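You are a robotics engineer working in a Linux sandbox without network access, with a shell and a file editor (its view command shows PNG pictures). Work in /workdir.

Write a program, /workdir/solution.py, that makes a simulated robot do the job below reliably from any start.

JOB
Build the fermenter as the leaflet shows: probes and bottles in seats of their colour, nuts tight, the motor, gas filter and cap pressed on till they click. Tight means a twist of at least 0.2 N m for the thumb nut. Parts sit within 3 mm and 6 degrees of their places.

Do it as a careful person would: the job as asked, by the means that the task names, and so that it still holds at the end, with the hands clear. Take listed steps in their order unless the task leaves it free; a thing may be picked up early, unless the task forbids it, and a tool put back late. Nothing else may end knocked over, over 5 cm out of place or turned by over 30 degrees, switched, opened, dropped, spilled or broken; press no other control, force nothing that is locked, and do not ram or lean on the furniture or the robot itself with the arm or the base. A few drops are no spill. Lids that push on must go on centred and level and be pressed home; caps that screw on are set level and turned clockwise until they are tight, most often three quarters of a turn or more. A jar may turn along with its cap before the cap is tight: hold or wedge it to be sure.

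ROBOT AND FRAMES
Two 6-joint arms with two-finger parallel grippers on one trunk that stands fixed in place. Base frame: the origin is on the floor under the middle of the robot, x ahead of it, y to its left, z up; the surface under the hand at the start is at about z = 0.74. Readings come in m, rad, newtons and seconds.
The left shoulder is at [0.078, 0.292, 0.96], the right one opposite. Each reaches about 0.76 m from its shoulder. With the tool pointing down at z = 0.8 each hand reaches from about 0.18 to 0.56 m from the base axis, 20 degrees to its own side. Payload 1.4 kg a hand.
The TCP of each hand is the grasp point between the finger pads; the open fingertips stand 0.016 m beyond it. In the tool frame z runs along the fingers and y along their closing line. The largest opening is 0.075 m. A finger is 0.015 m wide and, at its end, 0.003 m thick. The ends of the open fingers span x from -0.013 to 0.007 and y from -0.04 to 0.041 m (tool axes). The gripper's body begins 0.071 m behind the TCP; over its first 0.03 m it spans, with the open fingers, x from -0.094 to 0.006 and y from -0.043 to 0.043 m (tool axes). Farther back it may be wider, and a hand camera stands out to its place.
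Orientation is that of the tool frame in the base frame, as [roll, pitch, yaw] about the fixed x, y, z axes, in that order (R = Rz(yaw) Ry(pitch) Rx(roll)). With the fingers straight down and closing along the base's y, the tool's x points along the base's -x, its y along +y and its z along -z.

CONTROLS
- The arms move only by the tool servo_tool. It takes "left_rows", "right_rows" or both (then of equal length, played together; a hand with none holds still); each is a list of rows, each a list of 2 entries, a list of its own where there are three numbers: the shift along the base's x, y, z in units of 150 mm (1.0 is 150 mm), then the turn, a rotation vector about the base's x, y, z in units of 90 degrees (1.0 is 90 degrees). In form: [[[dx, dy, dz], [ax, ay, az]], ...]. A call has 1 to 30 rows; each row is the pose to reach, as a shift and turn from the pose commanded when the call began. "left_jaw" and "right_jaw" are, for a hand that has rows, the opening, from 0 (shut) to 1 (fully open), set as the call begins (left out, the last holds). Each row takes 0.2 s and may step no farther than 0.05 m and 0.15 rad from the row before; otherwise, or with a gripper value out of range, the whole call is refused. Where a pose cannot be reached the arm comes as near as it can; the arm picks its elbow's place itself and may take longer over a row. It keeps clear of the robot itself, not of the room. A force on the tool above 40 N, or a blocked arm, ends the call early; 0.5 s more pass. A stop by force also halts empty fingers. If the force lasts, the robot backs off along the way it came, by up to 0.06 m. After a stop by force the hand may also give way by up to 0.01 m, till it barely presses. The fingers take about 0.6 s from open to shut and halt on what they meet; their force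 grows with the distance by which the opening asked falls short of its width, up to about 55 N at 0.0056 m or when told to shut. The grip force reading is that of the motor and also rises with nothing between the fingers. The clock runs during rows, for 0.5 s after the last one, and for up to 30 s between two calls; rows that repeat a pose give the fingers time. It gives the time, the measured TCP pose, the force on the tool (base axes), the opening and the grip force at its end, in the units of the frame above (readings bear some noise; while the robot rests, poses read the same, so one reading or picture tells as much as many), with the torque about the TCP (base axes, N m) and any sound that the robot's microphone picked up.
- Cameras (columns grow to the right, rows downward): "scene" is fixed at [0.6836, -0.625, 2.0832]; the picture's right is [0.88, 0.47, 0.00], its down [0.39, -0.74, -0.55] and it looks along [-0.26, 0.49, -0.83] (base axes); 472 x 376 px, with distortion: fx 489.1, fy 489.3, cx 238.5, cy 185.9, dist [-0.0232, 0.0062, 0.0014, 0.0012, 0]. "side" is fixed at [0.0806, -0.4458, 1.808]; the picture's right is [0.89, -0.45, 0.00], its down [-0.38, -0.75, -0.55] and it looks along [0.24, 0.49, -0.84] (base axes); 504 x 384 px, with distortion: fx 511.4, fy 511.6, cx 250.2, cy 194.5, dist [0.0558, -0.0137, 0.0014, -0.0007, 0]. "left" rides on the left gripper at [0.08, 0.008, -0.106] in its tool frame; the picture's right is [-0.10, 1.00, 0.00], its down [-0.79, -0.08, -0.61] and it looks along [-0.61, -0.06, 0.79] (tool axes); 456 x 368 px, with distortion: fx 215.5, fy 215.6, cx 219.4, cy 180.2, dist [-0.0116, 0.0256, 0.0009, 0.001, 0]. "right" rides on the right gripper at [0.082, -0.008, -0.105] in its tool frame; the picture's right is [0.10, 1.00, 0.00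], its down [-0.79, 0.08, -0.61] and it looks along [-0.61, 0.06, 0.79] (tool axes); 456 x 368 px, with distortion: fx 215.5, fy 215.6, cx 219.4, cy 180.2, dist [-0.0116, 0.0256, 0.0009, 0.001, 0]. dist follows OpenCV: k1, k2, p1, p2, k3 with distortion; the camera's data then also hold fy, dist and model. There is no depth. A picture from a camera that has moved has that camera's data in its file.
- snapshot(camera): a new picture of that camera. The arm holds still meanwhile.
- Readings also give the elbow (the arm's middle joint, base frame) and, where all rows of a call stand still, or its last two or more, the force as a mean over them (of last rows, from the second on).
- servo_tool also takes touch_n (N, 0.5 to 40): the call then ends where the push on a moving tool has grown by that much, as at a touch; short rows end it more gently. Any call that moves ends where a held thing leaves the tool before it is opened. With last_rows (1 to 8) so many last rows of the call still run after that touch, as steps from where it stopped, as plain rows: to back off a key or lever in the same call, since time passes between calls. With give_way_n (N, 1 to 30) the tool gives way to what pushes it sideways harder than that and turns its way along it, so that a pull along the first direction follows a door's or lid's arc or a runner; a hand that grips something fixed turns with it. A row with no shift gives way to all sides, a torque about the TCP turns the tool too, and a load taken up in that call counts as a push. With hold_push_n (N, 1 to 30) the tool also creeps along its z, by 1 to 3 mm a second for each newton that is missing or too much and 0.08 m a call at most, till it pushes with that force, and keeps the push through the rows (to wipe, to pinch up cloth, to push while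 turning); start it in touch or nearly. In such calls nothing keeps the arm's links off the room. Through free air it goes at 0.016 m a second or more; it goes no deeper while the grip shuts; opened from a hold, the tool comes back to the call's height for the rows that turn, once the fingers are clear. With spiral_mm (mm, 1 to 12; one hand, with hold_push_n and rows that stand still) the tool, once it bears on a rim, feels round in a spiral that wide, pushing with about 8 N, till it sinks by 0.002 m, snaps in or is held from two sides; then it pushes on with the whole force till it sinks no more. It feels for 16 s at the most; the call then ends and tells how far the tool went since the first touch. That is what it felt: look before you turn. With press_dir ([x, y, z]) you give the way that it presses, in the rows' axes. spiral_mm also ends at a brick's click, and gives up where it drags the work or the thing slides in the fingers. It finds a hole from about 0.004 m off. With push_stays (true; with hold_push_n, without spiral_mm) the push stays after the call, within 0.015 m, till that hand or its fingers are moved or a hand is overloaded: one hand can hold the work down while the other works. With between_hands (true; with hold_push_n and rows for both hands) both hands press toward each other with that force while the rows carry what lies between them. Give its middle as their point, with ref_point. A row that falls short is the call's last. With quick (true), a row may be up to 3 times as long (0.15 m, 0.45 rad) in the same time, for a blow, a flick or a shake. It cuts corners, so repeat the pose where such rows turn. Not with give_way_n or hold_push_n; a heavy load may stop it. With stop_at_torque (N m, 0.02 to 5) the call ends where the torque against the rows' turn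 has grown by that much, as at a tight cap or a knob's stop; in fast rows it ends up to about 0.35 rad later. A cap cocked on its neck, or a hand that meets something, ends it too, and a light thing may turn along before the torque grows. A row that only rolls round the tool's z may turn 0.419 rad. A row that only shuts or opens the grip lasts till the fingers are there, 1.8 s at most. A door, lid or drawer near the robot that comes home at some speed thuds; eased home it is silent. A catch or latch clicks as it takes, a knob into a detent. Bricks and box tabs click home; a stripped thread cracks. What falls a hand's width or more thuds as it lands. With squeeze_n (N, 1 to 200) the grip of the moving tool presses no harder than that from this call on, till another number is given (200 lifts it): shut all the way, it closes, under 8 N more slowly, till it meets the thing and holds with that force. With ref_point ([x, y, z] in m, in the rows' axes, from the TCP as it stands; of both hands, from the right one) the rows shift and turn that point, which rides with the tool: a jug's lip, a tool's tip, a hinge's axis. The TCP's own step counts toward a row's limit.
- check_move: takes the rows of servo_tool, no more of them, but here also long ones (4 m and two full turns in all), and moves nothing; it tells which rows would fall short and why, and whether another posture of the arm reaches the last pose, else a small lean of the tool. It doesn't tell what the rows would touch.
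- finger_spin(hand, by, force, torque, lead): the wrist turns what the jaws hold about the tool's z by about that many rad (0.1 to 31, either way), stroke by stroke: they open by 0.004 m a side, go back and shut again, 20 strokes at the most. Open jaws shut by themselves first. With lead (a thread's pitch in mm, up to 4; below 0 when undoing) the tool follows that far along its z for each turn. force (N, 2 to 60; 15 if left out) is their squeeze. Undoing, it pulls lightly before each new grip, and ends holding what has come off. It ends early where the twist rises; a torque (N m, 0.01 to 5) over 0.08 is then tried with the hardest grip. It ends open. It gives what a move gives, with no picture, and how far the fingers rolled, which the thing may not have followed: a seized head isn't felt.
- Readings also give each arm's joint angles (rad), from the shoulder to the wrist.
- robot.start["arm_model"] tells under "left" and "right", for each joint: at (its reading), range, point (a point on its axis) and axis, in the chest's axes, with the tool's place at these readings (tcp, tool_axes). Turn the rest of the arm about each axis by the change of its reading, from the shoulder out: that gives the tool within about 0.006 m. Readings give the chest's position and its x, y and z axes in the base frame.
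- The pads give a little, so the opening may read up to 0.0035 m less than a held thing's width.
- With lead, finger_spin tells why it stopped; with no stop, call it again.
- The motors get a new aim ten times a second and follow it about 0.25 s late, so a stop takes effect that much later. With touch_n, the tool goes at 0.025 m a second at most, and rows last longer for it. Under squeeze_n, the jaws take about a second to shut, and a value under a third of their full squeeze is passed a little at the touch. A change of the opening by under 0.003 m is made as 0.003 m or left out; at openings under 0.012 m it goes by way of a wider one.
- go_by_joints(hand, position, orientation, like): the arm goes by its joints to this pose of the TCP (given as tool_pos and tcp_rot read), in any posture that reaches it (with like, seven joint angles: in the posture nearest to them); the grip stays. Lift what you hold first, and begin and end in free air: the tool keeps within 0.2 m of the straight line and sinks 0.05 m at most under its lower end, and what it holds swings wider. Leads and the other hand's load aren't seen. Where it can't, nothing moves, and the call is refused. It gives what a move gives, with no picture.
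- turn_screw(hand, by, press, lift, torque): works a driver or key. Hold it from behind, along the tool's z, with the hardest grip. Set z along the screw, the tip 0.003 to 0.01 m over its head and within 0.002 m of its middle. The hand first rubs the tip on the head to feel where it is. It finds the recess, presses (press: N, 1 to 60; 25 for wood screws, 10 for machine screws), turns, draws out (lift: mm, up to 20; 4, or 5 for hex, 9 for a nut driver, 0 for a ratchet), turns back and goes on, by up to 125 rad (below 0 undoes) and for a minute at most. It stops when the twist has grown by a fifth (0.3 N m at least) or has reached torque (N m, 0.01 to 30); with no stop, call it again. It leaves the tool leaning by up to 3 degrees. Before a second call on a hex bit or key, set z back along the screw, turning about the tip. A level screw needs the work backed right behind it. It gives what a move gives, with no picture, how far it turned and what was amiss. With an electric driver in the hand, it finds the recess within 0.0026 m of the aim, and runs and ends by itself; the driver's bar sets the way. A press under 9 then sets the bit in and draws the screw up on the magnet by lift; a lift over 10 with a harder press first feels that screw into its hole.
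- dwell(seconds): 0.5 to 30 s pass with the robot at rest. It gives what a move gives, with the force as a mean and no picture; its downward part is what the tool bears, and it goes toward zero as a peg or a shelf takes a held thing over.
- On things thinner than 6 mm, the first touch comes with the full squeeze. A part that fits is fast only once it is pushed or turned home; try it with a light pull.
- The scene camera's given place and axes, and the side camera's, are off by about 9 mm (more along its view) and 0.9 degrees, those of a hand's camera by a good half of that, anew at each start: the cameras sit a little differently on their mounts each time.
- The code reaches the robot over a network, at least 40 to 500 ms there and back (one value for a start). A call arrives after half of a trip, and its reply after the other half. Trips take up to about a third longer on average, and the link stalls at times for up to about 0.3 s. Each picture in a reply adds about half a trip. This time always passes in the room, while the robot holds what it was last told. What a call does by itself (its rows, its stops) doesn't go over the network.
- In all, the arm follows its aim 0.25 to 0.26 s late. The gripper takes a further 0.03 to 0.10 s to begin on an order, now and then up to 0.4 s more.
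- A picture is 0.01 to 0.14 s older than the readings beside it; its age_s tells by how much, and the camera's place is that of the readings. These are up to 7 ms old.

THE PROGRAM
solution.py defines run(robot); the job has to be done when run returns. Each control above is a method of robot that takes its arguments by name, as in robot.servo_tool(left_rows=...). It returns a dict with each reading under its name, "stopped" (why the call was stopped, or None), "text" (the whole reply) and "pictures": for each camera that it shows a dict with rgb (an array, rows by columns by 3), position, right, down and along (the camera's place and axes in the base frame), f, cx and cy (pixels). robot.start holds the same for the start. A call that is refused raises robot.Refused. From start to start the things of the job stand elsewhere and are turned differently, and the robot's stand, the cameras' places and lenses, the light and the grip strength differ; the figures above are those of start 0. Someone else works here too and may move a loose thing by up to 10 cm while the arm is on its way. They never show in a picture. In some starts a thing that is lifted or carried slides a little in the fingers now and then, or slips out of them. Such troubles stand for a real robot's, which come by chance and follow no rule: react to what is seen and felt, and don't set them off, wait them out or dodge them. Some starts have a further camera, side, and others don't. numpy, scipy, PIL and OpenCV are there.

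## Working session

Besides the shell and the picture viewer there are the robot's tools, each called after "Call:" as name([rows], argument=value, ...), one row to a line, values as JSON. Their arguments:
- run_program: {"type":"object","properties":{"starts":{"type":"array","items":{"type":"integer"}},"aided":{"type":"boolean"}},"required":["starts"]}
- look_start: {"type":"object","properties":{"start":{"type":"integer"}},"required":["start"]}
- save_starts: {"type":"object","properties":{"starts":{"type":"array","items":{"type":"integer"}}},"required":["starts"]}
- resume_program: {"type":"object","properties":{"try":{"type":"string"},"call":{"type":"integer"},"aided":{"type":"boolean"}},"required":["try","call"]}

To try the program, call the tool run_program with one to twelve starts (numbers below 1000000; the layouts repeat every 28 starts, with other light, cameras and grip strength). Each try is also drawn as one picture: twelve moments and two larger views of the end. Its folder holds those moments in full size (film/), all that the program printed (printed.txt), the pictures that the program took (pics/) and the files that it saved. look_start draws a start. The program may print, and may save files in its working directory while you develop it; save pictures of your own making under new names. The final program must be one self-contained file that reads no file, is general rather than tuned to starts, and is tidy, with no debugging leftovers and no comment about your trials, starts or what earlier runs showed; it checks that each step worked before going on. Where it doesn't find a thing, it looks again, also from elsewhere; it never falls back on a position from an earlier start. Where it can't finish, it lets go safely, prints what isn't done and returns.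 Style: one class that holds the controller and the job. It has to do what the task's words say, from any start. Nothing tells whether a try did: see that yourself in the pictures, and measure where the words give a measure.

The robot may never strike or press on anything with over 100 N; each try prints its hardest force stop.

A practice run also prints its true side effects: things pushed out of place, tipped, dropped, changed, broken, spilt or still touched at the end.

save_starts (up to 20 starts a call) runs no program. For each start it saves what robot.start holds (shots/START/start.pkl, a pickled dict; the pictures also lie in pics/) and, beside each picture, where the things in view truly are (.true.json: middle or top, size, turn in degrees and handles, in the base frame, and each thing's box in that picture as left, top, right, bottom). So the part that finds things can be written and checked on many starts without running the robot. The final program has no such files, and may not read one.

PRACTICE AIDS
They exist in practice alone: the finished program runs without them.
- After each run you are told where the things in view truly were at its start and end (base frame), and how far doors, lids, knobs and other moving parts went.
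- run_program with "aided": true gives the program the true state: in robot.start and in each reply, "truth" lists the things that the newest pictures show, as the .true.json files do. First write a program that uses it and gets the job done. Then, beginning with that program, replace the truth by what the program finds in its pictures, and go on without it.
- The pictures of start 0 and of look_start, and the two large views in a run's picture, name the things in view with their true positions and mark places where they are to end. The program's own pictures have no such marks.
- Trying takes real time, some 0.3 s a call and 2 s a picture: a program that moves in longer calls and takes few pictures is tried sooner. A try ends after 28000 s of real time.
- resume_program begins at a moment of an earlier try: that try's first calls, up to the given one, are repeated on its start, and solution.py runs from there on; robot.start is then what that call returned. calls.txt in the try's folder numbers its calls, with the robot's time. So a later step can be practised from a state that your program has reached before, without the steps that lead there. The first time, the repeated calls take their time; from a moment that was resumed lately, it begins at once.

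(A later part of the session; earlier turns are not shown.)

View /workdir/v/a.png

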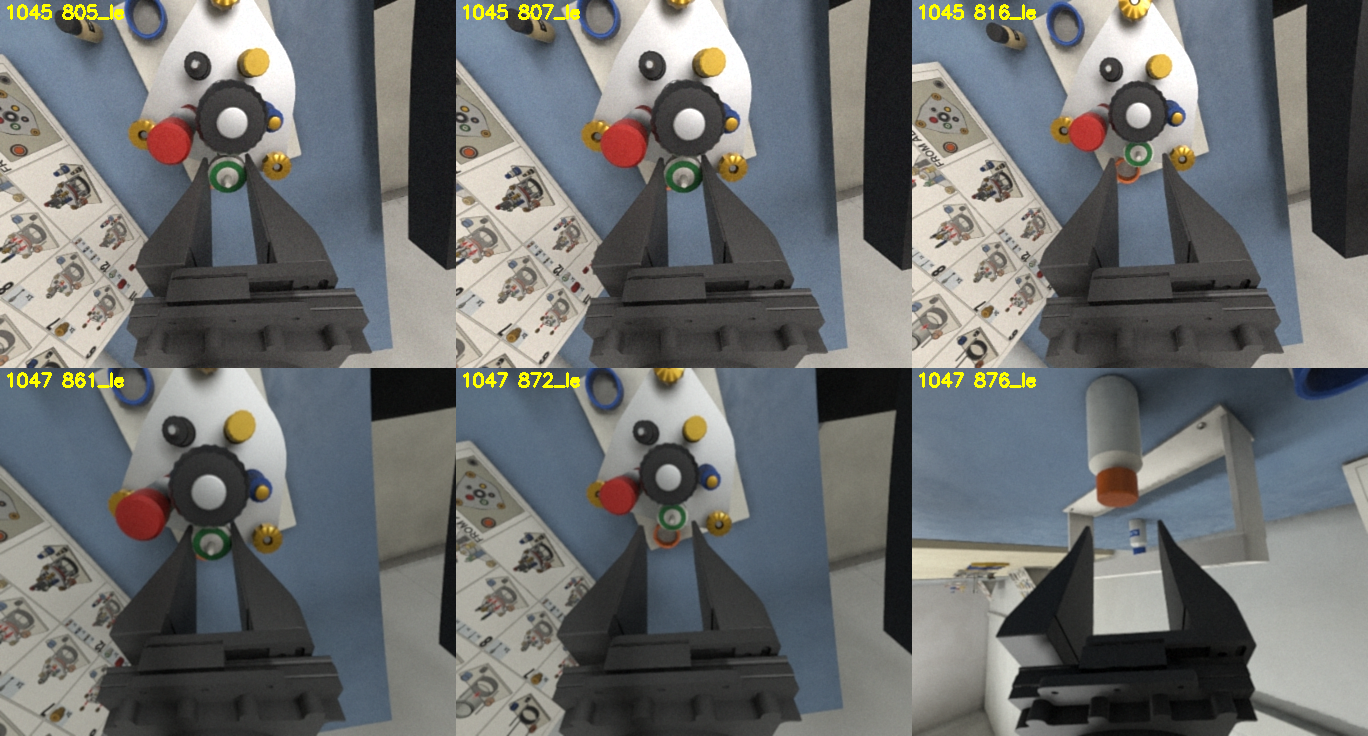

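Call:
run_program(starts=[1048,1049,1050,1051,1052,1053,1054,1055,1056,1057,1058,1059], aided=false)

```text
start 1048: the program ran to its end; ended at 2070 s after 956 calls; force stops 0; side effects: none; picture: runs/041_start1048/film.png
truly, at the start (base frame, m): culture vessel middle [0.486, 0.484, 0.792], turned -109.0 degrees; baffle cage middle [0.473, 0.671, 0.784], turned 97.0 degrees; sealing ring middle [0.291, 0.438, 0.748], turned -96.0 degrees; fermenter head middle [0.292, 0.608, 0.755], turned 176.0 degrees; stirrer middle [0.541, 0.245, 0.812], turned 30.0 degrees; blue acidity probe middle [0.481, -0.138, 0.83], turned -90.0 degrees; yellow temperature probe middle [0.481, -0.048, 0.83], turned -90.0 degrees; black sampling tube middle [0.481, -0.228, 0.823], turned -90.0 degrees; green gas tube middle [0.481, -0.093, 0.827], turned -90.0 degrees; red condenser middle [0.481, -0.183, 0.886], turned -90.0 degrees; acid bottle middle [0.229, -0.159, 0.778], turned -5.0 degrees; alkali bottle middle [0.246, 0.057, 0.778], turned 1.0 degrees; inoculum vial middle [0.46, -0.302, 0.772], turned -96.0 degrees; thumb nut middle [0.313, 0.019, 0.749], turned -28.0 degrees; thumb nut middle [0.286, -0.133, 0.749], turned -77.0 degrees; thumb nut middle [0.294, -0.258, 0.749], turned -12.0 degrees
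truly, at the end (base frame, m): culture vessel middle [0.381, 0.201, 0.807], turned 123.0 degrees; baffle cage middle [0.382, 0.201, 0.804], turned -10.0 degrees; sealing ring middle [0.381, 0.201, 0.856], turned -95.0 degrees; fermenter head middle [0.395, 0.2, 0.879], turned -90.0 degrees; stirrer middle [0.381, 0.2, 0.854], turned 15.0 degrees; blue acidity probe middle [0.353, 0.221, 0.856], turned -62.0 degrees; yellow temperature probe middle [0.352, 0.178, 0.856], turned -1.0 degrees; black sampling tube middle [0.393, 0.166, 0.849], turned -33.0 degrees; green gas tube middle [0.392, 0.234, 0.853], turned -120.0 degrees; red condenser middle [0.418, 0.2, 0.912], turned -57.0 degrees; acid bottle middle [0.435, 0.31, 0.793], turned 41.0 degrees; alkali bottle middle [0.435, 0.09, 0.793], turned 46.0 degrees; inoculum vial middle [0.314, 0.087, 0.787], turned -51.0 degrees; thumb nut middle [0.459, 0.2, 0.883], turned -28.0 degrees; thumb nut middle [0.354, 0.273, 0.883], turned 85.0 degrees; thumb nut middle [0.354, 0.127, 0.883], turned -45.0 degrees
vessel: stopped in row 6 (left hand): the held thing left the tool; the commanded pose is now the measured one
nut: stopped in row 6 (left hand): the held thing left the tool; the commanded pose is now the measured one
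The fermenter is built.

start 1049: the program ran to its end; ended at 1741 s after 909 calls; force stops 0; side effects: none; picture: runs/041_start1049/film.png
truly, at the start (base frame, m): culture vessel middle [0.448, 0.367, 0.792], turned -174.0 degrees; baffle cage middle [0.624, 0.523, 0.784], turned -142.0 degrees; sealing ring middle [0.274, 0.34, 0.748], turned -107.0 degrees; fermenter head middle [0.308, 0.604, 0.755], turned 2.0 degrees; stirrer middle [0.642, -0.273, 0.812], turned -129.0 degrees; blue acidity probe middle [0.481, -0.238, 0.83], turned -90.0 degrees; yellow temperature probe middle [0.481, -0.148, 0.83], turned -90.0 degrees; black sampling tube middle [0.481, -0.328, 0.823], turned -90.0 degrees; green gas tube middle [0.481, -0.193, 0.827], turned -90.0 degrees; red condenser middle [0.481, -0.283, 0.886], turned -90.0 degrees; acid bottle middle [0.33, -0.352, 0.778], turned 10.0 degrees; alkali bottle middle [0.219, 0.002, 0.778], turned 69.0 degrees; inoculum vial middle [0.622, -0.191, 0.772], turned -132.0 degrees; thumb nut middle [0.26, -0.186, 0.749], turned 120.0 degrees; thumb nut middle [0.338, -0.225, 0.749], turned -43.0 degrees; thumb nut middle [0.398, -0.233, 0.749], turned -14.0 degrees
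truly, at the end (base frame, m): culture vessel middle [0.382, 0.1, 0.807], turned 109.0 degrees; baffle cage middle [0.382, 0.1, 0.804], turned 128.0 degrees; sealing ring middle [0.382, 0.099, 0.856], turned -108.0 degrees; fermenter head middle [0.394, 0.1, 0.879], turned -90.0 degrees; stirrer middle [0.38, 0.1, 0.854], turned -99.0 degrees; blue acidity probe middle [0.351, 0.121, 0.856], turned -121.0 degrees; yellow temperature probe middle [0.351, 0.079, 0.856], turned -60.0 degrees; black sampling tube middle [0.392, 0.066, 0.849], turned -57.0 degrees; green gas tube middle [0.391, 0.135, 0.853], turned -45.0 degrees; red condenser middle [0.416, 0.1, 0.912], turned -76.0 degrees; acid bottle middle [0.436, 0.209, 0.793], turned 161.0 degrees; alkali bottle middle [0.436, -0.01, 0.793], turned 69.0 degrees; inoculum vial middle [0.315, -0.013, 0.787], turned -146.0 degrees; thumb nut middle [0.354, 0.027, 0.883], turned 79.0 degrees; thumb nut middle [0.459, 0.1, 0.883], turned -36.0 degrees; stirrer motor middle [0.38, 0.1, 0.945], turned -67.0 degrees
cage: it rolls between the fingers
head: stopped in row 14 (left hand): the held thing left the tool; the commanded pose is now the measured one
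The fermenter is built.

start 1050: the program ran to its end; ended at 1802 s after 817 calls; force stops 0; side effects: none; picture: runs/041_start1050/film.png
truly, at the start (base frame, m): culture vessel middle [0.434, 0.316, 0.792], turned 170.0 degrees; baffle cage middle [0.595, 0.377, 0.784], turned 92.0 degrees; sealing ring middle [0.246, 0.335, 0.748], turned -87.0 degrees; fermenter head middle [0.284, 0.502, 0.755], turned -176.0 degrees; stirrer middle [0.507, 0.043, 0.812], turned 110.0 degrees; blue acidity probe middle [0.431, -0.238, 0.83], turned -90.0 degrees; yellow temperature probe middle [0.431, -0.148, 0.83], turned -90.0 degrees; black sampling tube middle [0.431, -0.328, 0.823], turned -90.0 degrees; green gas tube middle [0.431, -0.193, 0.827], turned -90.0 degrees; red condenser middle [0.431, -0.283, 0.886], turned -90.0 degrees; acid bottle middle [0.213, -0.285, 0.778], turned -174.0 degrees; alkali bottle middle [0.289, -0.404, 0.778], turned -35.0 degrees; inoculum vial middle [0.282, -0.168, 0.772], turned -86.0 degrees; thumb nut middle [0.232, -0.096, 0.749], turned 0.0 degrees; thumb nut middle [0.324, -0.103, 0.749], turned 69.0 degrees; thumb nut middle [0.203, -0.038, 0.749], turned 169.0 degrees
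truly, at the end (base frame, m): culture vessel middle [0.331, 0.1, 0.807], turned 80.0 degrees; baffle cage middle [0.332, 0.101, 0.804], turned -26.0 degrees; sealing ring middle [0.331, 0.1, 0.856], turned -87.0 degrees; fermenter head middle [0.344, 0.1, 0.879], turned -90.0 degrees; stirrer middle [0.33, 0.1, 0.854], turned 125.0 degrees; blue acidity probe middle [0.301, 0.121, 0.856], turned -75.0 degrees; yellow temperature probe middle [0.301, 0.079, 0.856], turned -105.0 degrees; black sampling tube middle [0.342, 0.066, 0.849], turned -44.0 degrees; green gas tube middle [0.341, 0.134, 0.853], turned -45.0 degrees; red condenser middle [0.366, 0.1, 0.912], turned -1.0 degrees; acid bottle middle [0.385, 0.21, 0.793], turned -114.0 degrees; alkali bottle middle [0.385, -0.009, 0.793], turned -35.0 degrees; inoculum vial middle [0.265, -0.013, 0.787], turned 154.0 degrees; thumb nut middle [0.304, 0.173, 0.883], turned 29.0 degrees; thumb nut middle [0.409, 0.1, 0.883], turned 132.0 degrees; thumb nut middle [0.304, 0.027, 0.883], turned 49.0 degrees
vessel: it is not where it was
The fermenter is built.

start 1051: the program ran to its end; ended at 2261 s after 933 calls; force stops 0; side effects: none; picture: runs/041_start1051/film.png
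truly, at the start (base frame, m): culture vessel middle [0.415, 0.245, 0.792], turned 18.0 degrees; baffle cage middle [0.497, 0.409, 0.784], turned -170.0 degrees; sealing ring middle [0.223, 0.227, 0.748], turned -92.0 degrees; fermenter head middle [0.248, 0.479, 0.755], turned 81.0 degrees; stirrer middle [0.212, -0.188, 0.756], turned 53.0 degrees; blue acidity probe middle [0.431, -0.338, 0.83], turned -90.0 degrees; yellow temperature probe middle [0.431, -0.248, 0.83], turned -90.0 degrees; black sampling tube middle [0.431, -0.428, 0.823], turned -90.0 degrees; green gas tube middle [0.431, -0.293, 0.827], turned -90.0 degrees; red condenser middle [0.431, -0.383, 0.886], turned -90.0 degrees; acid bottle middle [0.349, -0.214, 0.778], turned -85.0 degrees; alkali bottle middle [0.481, -0.509, 0.778], turned -91.0 degrees; inoculum vial middle [0.512, -0.032, 0.772], turned 146.0 degrees; thumb nut middle [0.321, -0.353, 0.749], turned -128.0 degrees; thumb nut middle [0.174, -0.275, 0.749], turned -42.0 degrees; thumb nut middle [0.282, -0.238, 0.749], turned 18.0 degrees
truly, at the end (base frame, m): culture vessel middle [0.332, -0.001, 0.807], turned -42.0 degrees; baffle cage middle [0.333, 0.0, 0.804], turned 146.0 degrees; sealing ring middle [0.332, -0.002, 0.856], turned -77.0 degrees; fermenter head middle [0.345, 0.0, 0.879], turned -90.0 degrees; stirrer middle [0.331, 0.0, 0.854], turned -34.0 degrees; blue acidity probe middle [0.303, 0.021, 0.856], turned 89.0 degrees; yellow temperature probe middle [0.302, -0.021, 0.856], turned -120.0 degrees; black sampling tube middle [0.342, -0.034, 0.849], turned -30.0 degrees; green gas tube middle [0.342, 0.034, 0.853], turned 30.0 degrees; red condenser middle [0.367, 0.0, 0.912], turned -37.0 degrees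; acid bottle middle [0.386, 0.11, 0.793], turned -100.0 degrees; alkali bottle middle [0.386, -0.111, 0.793], turned 15.0 degrees; inoculum vial middle [0.266, -0.113, 0.787], turned 146.0 degrees; thumb nut middle [0.409, 0.0, 0.883], turned -94.0 degrees; thumb nut middle [0.305, -0.074, 0.883], turned -18.0 degrees; thumb nut middle [0.304, 0.073, 0.883], turned -130.0 degrees
stirrer: it is not where it was
stirrer: it can't be put there as it is held
cap: it is not where it was
acid bottle: stopped in row 6 (left hand): the held thing left the tool; the commanded pose is now the measured one
The fermenter is built.

start 1052: the program ran to its end; ended at 1816 s after 945 calls; force stops 0; side effects: none; picture: runs/041_start1052/film.png
truly, at the start (base frame, m): culture vessel middle [0.523, 0.4, 0.792], turned 6.0 degrees; baffle cage middle [0.538, 0.59, 0.784], turned 121.0 degrees; sealing ring middle [0.336, 0.369, 0.748], turned -86.0 degrees; fermenter head middle [0.327, 0.538, 0.755], turned 177.0 degrees; stirrer middle [0.578, 0.09, 0.812], turned 120.0 degrees; blue acidity probe middle [0.531, -0.188, 0.83], turned -90.0 degrees; yellow temperature probe middle [0.531, -0.098, 0.83], turned -90.0 degrees; black sampling tube middle [0.531, -0.278, 0.823], turned -90.0 degrees; green gas tube middle [0.531, -0.143, 0.827], turned -90.0 degrees; red condenser middle [0.531, -0.233, 0.886], turned -90.0 degrees; acid bottle middle [0.579, -0.373, 0.778], turned -110.0 degrees; alkali bottle middle [0.277, -0.143, 0.778], turned 73.0 degrees; inoculum vial middle [0.371, -0.201, 0.772], turned -70.0 degrees; thumb nut middle [0.643, -0.089, 0.749], turned 14.0 degrees; thumb nut middle [0.287, 0.046, 0.749], turned 74.0 degrees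; thumb nut middle [0.419, -0.344, 0.749], turned 127.0 degrees
truly, at the end (base frame, m): culture vessel middle [0.432, 0.15, 0.808], turned -53.0 degrees; baffle cage middle [0.432, 0.148, 0.804], turned 76.0 degrees; sealing ring middle [0.433, 0.149, 0.856], turned -101.0 degrees; fermenter head middle [0.445, 0.15, 0.879], turned -90.0 degrees; stirrer middle [0.431, 0.151, 0.854], turned 120.0 degrees; blue acidity probe middle [0.402, 0.171, 0.856], turned -15.0 degrees; yellow temperature probe middle [0.402, 0.13, 0.856], turned -59.0 degrees; black sampling tube middle [0.443, 0.116, 0.849], turned -32.0 degrees; green gas tube middle [0.442, 0.184, 0.853], turned -137.0 degrees; red condenser middle [0.467, 0.151, 0.912], turned -30.0 degrees; acid bottle middle [0.485, 0.26, 0.793], turned 26.0 degrees; alkali bottle middle [0.486, 0.039, 0.793], turned 57.0 degrees; inoculum vial middle [0.365, 0.037, 0.787], turned -39.0 degrees; thumb nut middle [0.404, 0.077, 0.884], turned 61.0 degrees; thumb nut middle [0.405, 0.223, 0.884], turned 135.0 degrees; thumb nut middle [0.509, 0.15, 0.883], turned -4.0 degrees
vessel: it is not where it was
head: the hand met something
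The fermenter is built.

start 1053: the program ran to its end; ended at 1973 s after 900 calls; force stops 0; side effects: none; picture: runs/041_start1053/film.png
truly, at the start (base frame, m): culture vessel middle [0.557, 0.312, 0.792], turned 176.0 degrees; baffle cage middle [0.673, 0.505, 0.784], turned -37.0 degrees; sealing ring middle [0.391, 0.329, 0.748], turned -167.0 degrees; fermenter head middle [0.393, 0.535, 0.755], turned 157.0 degrees; stirrer middle [0.661, -0.255, 0.812], turned 122.0 degrees; blue acidity probe middle [0.531, -0.238, 0.83], turned -90.0 degrees; yellow temperature probe middle [0.531, -0.148, 0.83], turned -90.0 degrees; black sampling tube middle [0.531, -0.328, 0.823], turned -90.0 degrees; green gas tube middle [0.531, -0.193, 0.827], turned -90.0 degrees; red condenser middle [0.531, -0.283, 0.886], turned -90.0 degrees; acid bottle middle [0.286, 0.039, 0.778], turned -160.0 degrees; alkali bottle middle [0.265, -0.364, 0.778], turned -83.0 degrees; inoculum vial middle [0.367, -0.084, 0.772], turned 3.0 degrees; thumb nut middle [0.437, -0.282, 0.749], turned 125.0 degrees; thumb nut middle [0.288, -0.272, 0.749], turned 110.0 degrees; thumb nut middle [0.27, -0.11, 0.749], turned -159.0 degrees
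truly, at the end (base frame, m): culture vessel middle [0.431, 0.1, 0.807], turned 100.0 degrees; baffle cage middle [0.429, 0.101, 0.804], turned -68.0 degrees; sealing ring middle [0.431, 0.099, 0.856], turned 133.0 degrees; fermenter head middle [0.445, 0.101, 0.879], turned -90.0 degrees; stirrer middle [0.432, 0.101, 0.854], turned 137.0 degrees; blue acidity probe middle [0.402, 0.121, 0.856], turned 0.0 degrees; yellow temperature probe middle [0.402, 0.08, 0.856], turned -59.0 degrees; black sampling tube middle [0.443, 0.066, 0.849], turned -32.0 degrees; green gas tube middle [0.442, 0.135, 0.853], turned -45.0 degrees; red condenser middle [0.467, 0.101, 0.912], turned -75.0 degrees; acid bottle middle [0.486, 0.21, 0.793], turned -84.0 degrees; alkali bottle middle [0.485, -0.01, 0.793], turned -23.0 degrees; inoculum vial middle [0.364, -0.013, 0.787], turned 48.0 degrees; thumb nut middle [0.404, 0.027, 0.883], turned 138.0 degrees; thumb nut middle [0.404, 0.173, 0.883], turned 140.0 degrees; thumb nut middle [0.509, 0.1, 0.883], turned -169.0 degrees
nut: it is not where it was
filter: it does not show in the fingers as it should
The fermenter is built.

start 1054: the program ran to its end; ended at 2100 s after 671 calls; force stops 0; side effects: none; picture: runs/041_start1054/film.png
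truly, at the start (base frame, m): culture vessel middle [0.433, 0.468, 0.792], turned 164.0 degrees; baffle cage middle [0.45, 0.639, 0.784], turned -174.0 degrees; sealing ring middle [0.23, 0.431, 0.748], turned -85.0 degrees; fermenter head middle [0.238, 0.628, 0.755], turned -171.0 degrees; stirrer middle [0.488, 0.113, 0.812], turned 130.0 degrees; blue acidity probe middle [0.431, -0.138, 0.83], turned -90.0 degrees; yellow temperature probe middle [0.431, -0.048, 0.83], turned -90.0 degrees; black sampling tube middle [0.431, -0.228, 0.823], turned -90.0 degrees; green gas tube middle [0.431, -0.093, 0.827], turned -90.0 degrees; red condenser middle [0.431, -0.183, 0.886], turned -90.0 degrees; acid bottle middle [0.287, -0.062, 0.778], turned 45.0 degrees; alkali bottle middle [0.489, -0.027, 0.778], turned 31.0 degrees; inoculum vial middle [0.195, 0.072, 0.772], turned -17.0 degrees; thumb nut middle [0.195, 0.209, 0.749], turned 75.0 degrees; thumb nut middle [0.352, -0.07, 0.749], turned -110.0 degrees; thumb nut middle [0.179, -0.087, 0.749], turned 59.0 degrees
truly, at the end (base frame, m): culture vessel middle [0.331, 0.199, 0.807], turned 74.0 degrees; baffle cage middle [0.331, 0.198, 0.804], turned 33.0 degrees; sealing ring middle [0.331, 0.198, 0.856], turned -114.0 degrees; fermenter head middle [0.344, 0.2, 0.879], turned -90.0 degrees; stirrer middle [0.488, 0.113, 0.812], turned 130.0 degrees; blue acidity probe middle [0.431, -0.138, 0.83], turned -90.0 degrees; yellow temperature probe middle [0.431, -0.048, 0.83], turned -90.0 degrees; black sampling tube middle [0.431, -0.228, 0.823], turned -90.0 degrees; green gas tube middle [0.431, -0.093, 0.827], turned -90.0 degrees; red condenser middle [0.431, -0.183, 0.886], turned -90.0 degrees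; acid bottle middle [0.286, -0.06, 0.778], turned 45.0 degrees; alkali bottle middle [0.489, -0.027, 0.778], turned 31.0 degrees; inoculum vial middle [0.195, 0.072, 0.772], turned -17.0 degrees; thumb nut middle [0.48, 0.265, 0.749], turned 165.0 degrees; thumb nut middle [0.409, 0.2, 0.884], turned 87.0 degrees; thumb nut middle [0.121, -0.065, 0.754], turned -31.0 degrees
nut: the hand met something
nut: stopped in row 6 (right hand): the held thing left the tool; the commanded pose is now the measured one
nut: what looked like it is something else
nut: what looked like it is something else
nut: what looked like it is something else
nut: it is nowhere to be seen
nut: what looked like it is something else
nut: what looked like it is something else
Stopped: gave up on the nut
Not done: nut, nut, stirrer, yellow probe, green tube, black tube, blue probe, motor, condenser, cap, filter, acid bottle, alkali bottle, vial

start 1055: the program ran to its end; ended at 1700 s after 817 calls; force stops 0; side effects: none; picture: runs/041_start1055/film.png
truly, at the start (base frame, m): culture vessel middle [0.438, 0.254, 0.792], turned 80.0 degrees; baffle cage middle [0.511, 0.443, 0.784], turned 92.0 degrees; sealing ring middle [0.253, 0.23, 0.748], turned 18.0 degrees; fermenter head middle [0.288, 0.472, 0.755], turned -178.0 degrees; stirrer middle [0.331, -0.534, 0.812], turned -15.0 degrees; blue acidity probe middle [0.431, -0.338, 0.83], turned -90.0 degrees; yellow temperature probe middle [0.431, -0.248, 0.83], turned -90.0 degrees; black sampling tube middle [0.431, -0.428, 0.823], turned -90.0 degrees; green gas tube middle [0.431, -0.293, 0.827], turned -90.0 degrees; red condenser middle [0.431, -0.383, 0.886], turned -90.0 degrees; acid bottle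 middle [0.252, -0.289, 0.778], turned 13.0 degrees; alkali bottle middle [0.232, -0.392, 0.778], turned 89.0 degrees; inoculum vial middle [0.317, -0.251, 0.772], turned 124.0 degrees; thumb nut middle [0.179, -0.076, 0.749], turned -118.0 degrees; thumb nut middle [0.244, -0.238, 0.749], turned -1.0 degrees; thumb nut middle [0.452, -0.548, 0.749], turned 118.0 degrees
truly, at the end (base frame, m): culture vessel middle [0.331, 0.001, 0.807], turned -11.0 degrees; baffle cage middle [0.331, 0.001, 0.804], turned 32.0 degrees; sealing ring middle [0.331, 0.001, 0.856], turned 32.0 degrees; fermenter head middle [0.344, 0.001, 0.879], turned -90.0 degrees; stirrer middle [0.33, 0.0, 0.854], turned 76.0 degrees; blue acidity probe middle [0.302, 0.022, 0.856], turned -46.0 degrees; yellow temperature probe middle [0.302, -0.02, 0.856], turned -104.0 degrees; black sampling tube middle [0.342, -0.034, 0.849], turned -30.0 degrees; green gas tube middle [0.342, 0.034, 0.853], turned 30.0 degrees; red condenser middle [0.367, 0.001, 0.912], turned -76.0 degrees; acid bottle middle [0.385, 0.11, 0.793], turned 59.0 degrees; alkali bottle middle [0.385, -0.11, 0.793], turned 105.0 degrees; inoculum vial middle [0.265, -0.114, 0.787], turned -41.0 degrees; thumb nut middle [0.304, 0.073, 0.883], turned -118.0 degrees; thumb nut middle [0.304, -0.073, 0.883], turned -81.0 degrees; thumb nut middle [0.409, 0.0, 0.883], turned -163.0 degrees
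The fermenter is built.

start 1056: the program ran to its end; ended at 1672 s after 856 calls; force stops 0; side effects: none; picture: runs/041_start1056/film.png
truly, at the start (base frame, m): culture vessel middle [0.498, 0.353, 0.792], turned -61.0 degrees; baffle cage middle [0.458, 0.525, 0.784], turned -22.0 degrees; sealing ring middle [0.326, 0.342, 0.748], turned 4.0 degrees; fermenter head middle [0.266, 0.541, 0.755], turned -92.0 degrees; stirrer middle [0.572, -0.289, 0.812], turned -72.0 degrees; blue acidity probe middle [0.481, -0.238, 0.83], turned -90.0 degrees; yellow temperature probe middle [0.481, -0.148, 0.83], turned -90.0 degrees; black sampling tube middle [0.481, -0.328, 0.823], turned -90.0 degrees; green gas tube middle [0.481, -0.193, 0.827], turned -90.0 degrees; red condenser middle [0.481, -0.283, 0.886], turned -90.0 degrees; acid bottle middle [0.574, -0.358, 0.778], turned 112.0 degrees; alkali bottle middle [0.314, -0.279, 0.778], turned 12.0 degrees; inoculum vial middle [0.217, -0.048, 0.772], turned 85.0 degrees; thumb nut middle [0.227, -0.226, 0.749], turned -149.0 degrees; thumb nut middle [0.594, -0.12, 0.749], turned -93.0 degrees; thumb nut middle [0.362, -0.078, 0.749], turned -160.0 degrees
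truly, at the end (base frame, m): culture vessel middle [0.382, 0.1, 0.807], turned -152.0 degrees; baffle cage middle [0.381, 0.1, 0.804], turned -98.0 degrees; sealing ring middle [0.382, 0.101, 0.856], turned -42.0 degrees; fermenter head middle [0.394, 0.1, 0.879], turned -90.0 degrees; stirrer middle [0.38, 0.1, 0.854], turned -42.0 degrees; blue acidity probe middle [0.352, 0.121, 0.856], turned -121.0 degrees; yellow temperature probe middle [0.352, 0.079, 0.856], turned -60.0 degrees; black sampling tube middle [0.392, 0.066, 0.849], turned -61.0 degrees; green gas tube middle [0.393, 0.134, 0.853], turned -46.0 degrees; red condenser middle [0.417, 0.1, 0.912], turned -90.0 degrees; acid bottle middle [0.436, 0.209, 0.793], turned 112.0 degrees; alkali bottle middle [0.436, -0.011, 0.793], turned -19.0 degrees; inoculum vial middle [0.314, -0.013, 0.787], turned 25.0 degrees; thumb nut middle [0.354, 0.027, 0.883], turned 79.0 degrees; thumb nut middle [0.459, 0.1, 0.883], turned 75.0 degrees; stirrer motor middle [0.38, 0.1, 0.945], turned 140.0 degrees
The fermenter is built.

start 1057: the program ran to its end; ended at 1853 s after 930 calls; force stops 0; side effects: none; picture: runs/041_start1057/film.png
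truly, at the start (base frame, m): culture vessel middle [0.56, 0.271, 0.792], turned -170.0 degrees; baffle cage middle [0.601, 0.467, 0.784], turned 52.0 degrees; sealing ring middle [0.353, 0.274, 0.748], turned -88.0 degrees; fermenter head middle [0.329, 0.455, 0.755], turned 173.0 degrees; stirrer middle [0.659, -0.251, 0.812], turned 122.0 degrees; blue acidity probe middle [0.531, -0.288, 0.83], turned -90.0 degrees; yellow temperature probe middle [0.531, -0.198, 0.83], turned -90.0 degrees; black sampling tube middle [0.531, -0.378, 0.823], turned -90.0 degrees; green gas tube middle [0.531, -0.243, 0.827], turned -90.0 degrees; red condenser middle [0.531, -0.333, 0.886], turned -90.0 degrees; acid bottle middle [0.416, -0.282, 0.778], turned 63.0 degrees; alkali bottle middle [0.323, -0.346, 0.778], turned 172.0 degrees; inoculum vial middle [0.384, -0.13, 0.772], turned 37.0 degrees; thumb nut middle [0.441, -0.167, 0.749], turned -58.0 degrees; thumb nut middle [0.418, -0.449, 0.749], turned -6.0 degrees; thumb nut middle [0.353, -0.477, 0.749], turned 69.0 degrees
truly, at the end (base frame, m): culture vessel middle [0.432, 0.049, 0.807], turned 129.0 degrees; baffle cage middle [0.431, 0.05, 0.804], turned -37.0 degrees; sealing ring middle [0.432, 0.05, 0.856], turned -134.0 degrees; fermenter head middle [0.444, 0.049, 0.879], turned -90.0 degrees; stirrer middle [0.43, 0.049, 0.854], turned 167.0 degrees; blue acidity probe middle [0.402, 0.071, 0.856], turned -90.0 degrees; yellow temperature probe middle [0.402, 0.029, 0.856], turned -60.0 degrees; black sampling tube middle [0.442, 0.015, 0.849], turned -45.0 degrees; green gas tube middle [0.442, 0.083, 0.853], turned -45.0 degrees; red condenser middle [0.467, 0.049, 0.912], turned -38.0 degrees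; acid bottle middle [0.485, 0.16, 0.793], turned 108.0 degrees; alkali bottle middle [0.485, -0.06, 0.793], turned 142.0 degrees; inoculum vial middle [0.365, -0.063, 0.787], turned 22.0 degrees; thumb nut middle [0.509, 0.05, 0.883], turned -78.0 degrees; thumb nut middle [0.404, -0.023, 0.883], turned 132.0 degrees; thumb nut middle [0.404, 0.123, 0.883], turned 145.0 degrees
cage: it is not where it was
The fermenter is built.

start 1058: the program ran to its end; ended at 1634 s after 782 calls; force stops 0; side effects: none; picture: runs/041_start1058/film.png
truly, at the start (base frame, m): culture vessel middle [0.498, 0.355, 0.792], turned -9.0 degrees; baffle cage middle [0.6, 0.521, 0.784], turned 111.0 degrees; sealing ring middle [0.268, 0.336, 0.748], turned -106.0 degrees; fermenter head middle [0.307, 0.52, 0.755], turned -173.0 degrees; stirrer middle [0.659, -0.312, 0.812], turned -58.0 degrees; blue acidity probe middle [0.481, -0.238, 0.83], turned -90.0 degrees; yellow temperature probe middle [0.481, -0.148, 0.83], turned -90.0 degrees; black sampling tube middle [0.481, -0.328, 0.823], turned -90.0 degrees; green gas tube middle [0.481, -0.193, 0.827], turned -90.0 degrees; red condenser middle [0.481, -0.283, 0.886], turned -90.0 degrees; acid bottle middle [0.227, -0.124, 0.778], turned -108.0 degrees; alkali bottle middle [0.591, -0.172, 0.778], turned -75.0 degrees; inoculum vial middle [0.231, -0.246, 0.772], turned -60.0 degrees; thumb nut middle [0.242, -0.196, 0.749], turned 110.0 degrees; thumb nut middle [0.252, 0.046, 0.749], turned -94.0 degrees; thumb nut middle [0.282, -0.097, 0.749], turned -82.0 degrees
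truly, at the end (base frame, m): culture vessel middle [0.38, 0.1, 0.807], turned -99.0 degrees; baffle cage middle [0.381, 0.1, 0.804], turned 49.0 degrees; sealing ring middle [0.38, 0.099, 0.856], turned -120.0 degrees; fermenter head middle [0.395, 0.1, 0.879], turned -90.0 degrees; stirrer middle [0.381, 0.1, 0.854], turned -12.0 degrees; blue acidity probe middle [0.353, 0.122, 0.856], turned -15.0 degrees; yellow temperature probe middle [0.352, 0.079, 0.856], turned -59.0 degrees; black sampling tube middle [0.393, 0.066, 0.849], turned -60.0 degrees; green gas tube middle [0.393, 0.134, 0.853], turned -45.0 degrees; red condenser middle [0.418, 0.101, 0.912], turned 0.0 degrees; acid bottle middle [0.435, 0.21, 0.793], turned -63.0 degrees; alkali bottle middle [0.435, -0.01, 0.793], turned -45.0 degrees; inoculum vial middle [0.316, -0.013, 0.787], turned 75.0 degrees; thumb nut middle [0.354, 0.027, 0.883], turned -156.0 degrees; thumb nut middle [0.459, 0.1, 0.883], turned -118.0 degrees; thumb nut middle [0.354, 0.173, 0.883], turned -75.0 degrees
The fermenter is built.

start 1059: the program ran to its end; ended at 2444 s after 753 calls; force stops 0; side effects: none; picture: runs/041_start1059/film.png
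truly, at the start (base frame, m): culture vessel middle [0.436, 0.296, 0.792], turned -70.0 degrees; baffle cage middle [0.55, 0.476, 0.784], turned -173.0 degrees; sealing ring middle [0.251, 0.303, 0.748], turned -90.0 degrees; fermenter head middle [0.353, 0.509, 0.755], turned 116.0 degrees; stirrer middle [0.428, -0.428, 0.812], turned 150.0 degrees; blue acidity probe middle [0.481, -0.288, 0.83], turned -90.0 degrees; yellow temperature probe middle [0.481, -0.198, 0.83], turned -90.0 degrees; black sampling tube middle [0.481, -0.378, 0.823], turned -90.0 degrees; green gas tube middle [0.481, -0.243, 0.827], turned -90.0 degrees; red condenser middle [0.481, -0.333, 0.886], turned -90.0 degrees; acid bottle middle [0.645, -0.373, 0.778], turned -93.0 degrees; alkali bottle middle [0.293, -0.159, 0.778], turned 38.0 degrees; inoculum vial middle [0.396, -0.243, 0.772], turned 9.0 degrees; thumb nut middle [0.248, -0.402, 0.749], turned 7.0 degrees; thumb nut middle [0.288, -0.235, 0.749], turned 101.0 degrees; thumb nut middle [0.612, -0.169, 0.749], turned -23.0 degrees
truly, at the end (base frame, m): culture vessel middle [0.38, 0.049, 0.807], turned -160.0 degrees; baffle cage middle [0.38, 0.049, 0.804], turned 96.0 degrees; sealing ring middle [0.38, 0.049, 0.856], turned -105.0 degrees; fermenter head middle [0.394, 0.05, 0.879], turned -90.0 degrees; stirrer middle [0.428, -0.428, 0.812], turned 150.0 degrees; blue acidity probe middle [0.481, -0.288, 0.83], turned -90.0 degrees; yellow temperature probe middle [0.481, -0.198, 0.83], turned -90.0 degrees; black sampling tube middle [0.481, -0.378, 0.823], turned -90.0 degrees; green gas tube middle [0.481, -0.243, 0.827], turned -90.0 degrees; red condenser middle [0.481, -0.333, 0.886], turned -90.0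 degrees; acid bottle middle [0.645, -0.373, 0.778], turned -93.0 degrees; alkali bottle middle [0.293, -0.159, 0.778], turned 38.0 degrees; inoculum vial middle [0.396, -0.243, 0.772], turned 9.0 degrees; thumb nut middle [0.459, 0.05, 0.884], turned -15.0 degrees; thumb nut middle [0.354, 0.123, 0.884], turned -9.0 degrees; thumb nut middle [0.914, 0.288, 0.754], turned 74.0 degrees
nut: stopped in row 9 (right hand): the held thing left the tool; the commanded pose is now the measured one
nut: stopped in row 6 (right hand): the held thing left the tool; the commanded pose is now the measured one
nut: it is nowhere to be seen
nut: it is nowhere to be seen
nut: it is nowhere to be seen
nut: it is nowhere to be seen
nut: it is nowhere to be seen
nut: it is nowhere to be seen
Stopped: gave up on the nut
Not done: nut, stirrer, yellow probe, green tube, black tube, blue probe, motor, condenser, cap, filter, acid bottle, alkali bottle, vial
```

```bash
cd /workdir && wc -l src/*.py && cat mk.sh ed.py sm.py sg.py ts.py | head -150
```

```text
    21 src/a_head.py
   162 src/b_math.py
    30 src/c_paints.py
   490 src/d_vision.py
   260 src/e_parts.py
   179 src/f_state.py
   191 src/g_motion.py
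   225 src/h_search.py
   685 src/i_job.py
  2243 total
cd /workdir; cat src/*.py > prog.py
if [ "$1" = dev ]; then (echo 'import os; os.environ["OPENBLAS_NUM_THREADS"]="1"'; cat prog.py dev.py dev2.py cfg.py) > solution.py; else cp prog.py solution.py; fi
python -c "import solution"
import re,glob
def find(key):
    r=[p for p in sorted(glob.glob('/workdir/src/*.py')) if key in open(p).read()]
    assert len(r)==1,(key,r); return r[0]
def rep(a,b,n=1):
    p=find(a); s=open(p).read(); assert s.count(a)==n,(a,s.count(a)); open(p,'w').write(s.replace(a,b))
def span(name,ind):
    key=f'\n{ind}def {name}('; p=find(key); s=open(p).read(); a=s.index(key)+1
    m=re.search(r'\n\n+'+(' {0,4}' if ind else '')+r'\S',s[a:]); b=a+m.start()+1 if m else len(s)
    return p,s,a,b
def put(code,after=None):
    """replace (or insert after) functions"""
    code=code.strip('\n'); ind='    ' if code.startswith(' ') else ''
    for part in re.split(r'\n\n+(?='+ind+'def )',code):
        name=re.match(r'\s*def (\w+)',part).group(1)
        try: p,s,a,b=span(name,ind); s=s[:a]+part+'\n'+s[b:]
        except AssertionError: p,s,a,b=span(after,ind); s=s[:b]+('\n' if ind else '\n\n')+part+'\n'+s[b:]
        open(p,'w').write(s); after=name
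def cut(name,ind='    '):
    p,s,a,b=span(name,ind); open(p,'w').write(s[:a].rstrip('\n')+'\n'+s[b:])
import sys,glob,re,itertools
for d in sorted(glob.glob(f'/workdir/runs/{sys.argv[1]}_start*'),key=lambda d:int(d.split('start')[-1])):
    out=[]; last=''
    for l in open(d+'/log.txt'):
        m=re.match(r'\[(\d+) p\d+ (\d+)s c(\d+)\] +(.*)',l)
        if not m:
            if re.match(r'\w*(Error|Exception)',l): out.append(('EXC '+l.strip()[:70],''))
            continue
        c,t,cpu,x=m.groups()
        if x.startswith('==== '): last=x[5:]
        if x.startswith('PRINT'): out.append((x[6:].replace('the ','')[:60],c))
        if x.startswith(('REFUSED','TIME OUT')): out.append((x[:90],c))
        if x.startswith('REPLY') and 'snap' not in x and 'left the tool' not in x and 'stops so' not in x and 'blocked' not in x and 'out of reach' not in x: out.append((x[6:70],c))
    print(d.split('start')[-1],f'[{last} {t}s cpu{cpu}]','; '.join(f'{g[0][1]}:{k}'+(f' x{len(g)}' if len(g)>1 else '') for k,g in ((k,list(g)) for k,g in itertools.groupby(out,lambda o:o[0])))[:int(sys.argv[2]) if len(sys.argv)>2 else 600])
import re,sys
# sg.py run/start step regex from to width
a=sys.argv; f=False;n=0
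for l in open('runs/%s/log.txt'%a[1].replace('/','_start')):
    if '==== STEP' in l: f=f'STEP {a[2]} ' in l
    if f and re.search(a[3] or 'hold moved|plan|PRINT|LET GO|dip in|press',l):
        l=re.sub(r' \d+s c\d+| gates \[[^]]*\]| dq \[[^]]*\]| M \[[^]]*\]| z \[[^]]*\]| yaw \S+| in berth|0000+\d','',l); l=re.sub(' +',' ',l).replace('[ ','[').replace(' ]',']').strip()
        n+=1
        if int(a[4])<=n<=int(a[5]): print(l[:int(a[6]) if len(a)>6 else 130])
"""number of entry dips for each put"""
import glob,re,sys,collections
R=collections.defaultdict(list)
for d in sorted(sum((glob.glob(f"runs/{r}_*") for r in sys.argv[1:]),[])):
    try: t=open(d+'/log.txt').read()
    except: continue
    for s in re.split(r'\] plan ',t)[1:]:
        h=s.split('\n')[0]; name=re.match(r'(.*?) (left|right)',h)[1]; s=s.split('LET GO')[0].split('PRINT')[0]
        n=len([1 for l in s.split('\n') if 'dip in berth' in l and float(re.search(r'want (\S+)',l)[1])>9.5 and abs(float(re.search(r'berth \[ *(\S+)',l)[1]))<20])
        if n: R[name+('' if h.endswith('home') else '>')].append((n,d[5:].replace('_start','/')))
for k,v in R.items():
    print(f'{k:15s}',len(v),dict(sorted(collections.Counter(n for n,_ in v).items())),*[f'{d}:{n}' for n,d in v if n>=5+(k=='stirrer')])
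```

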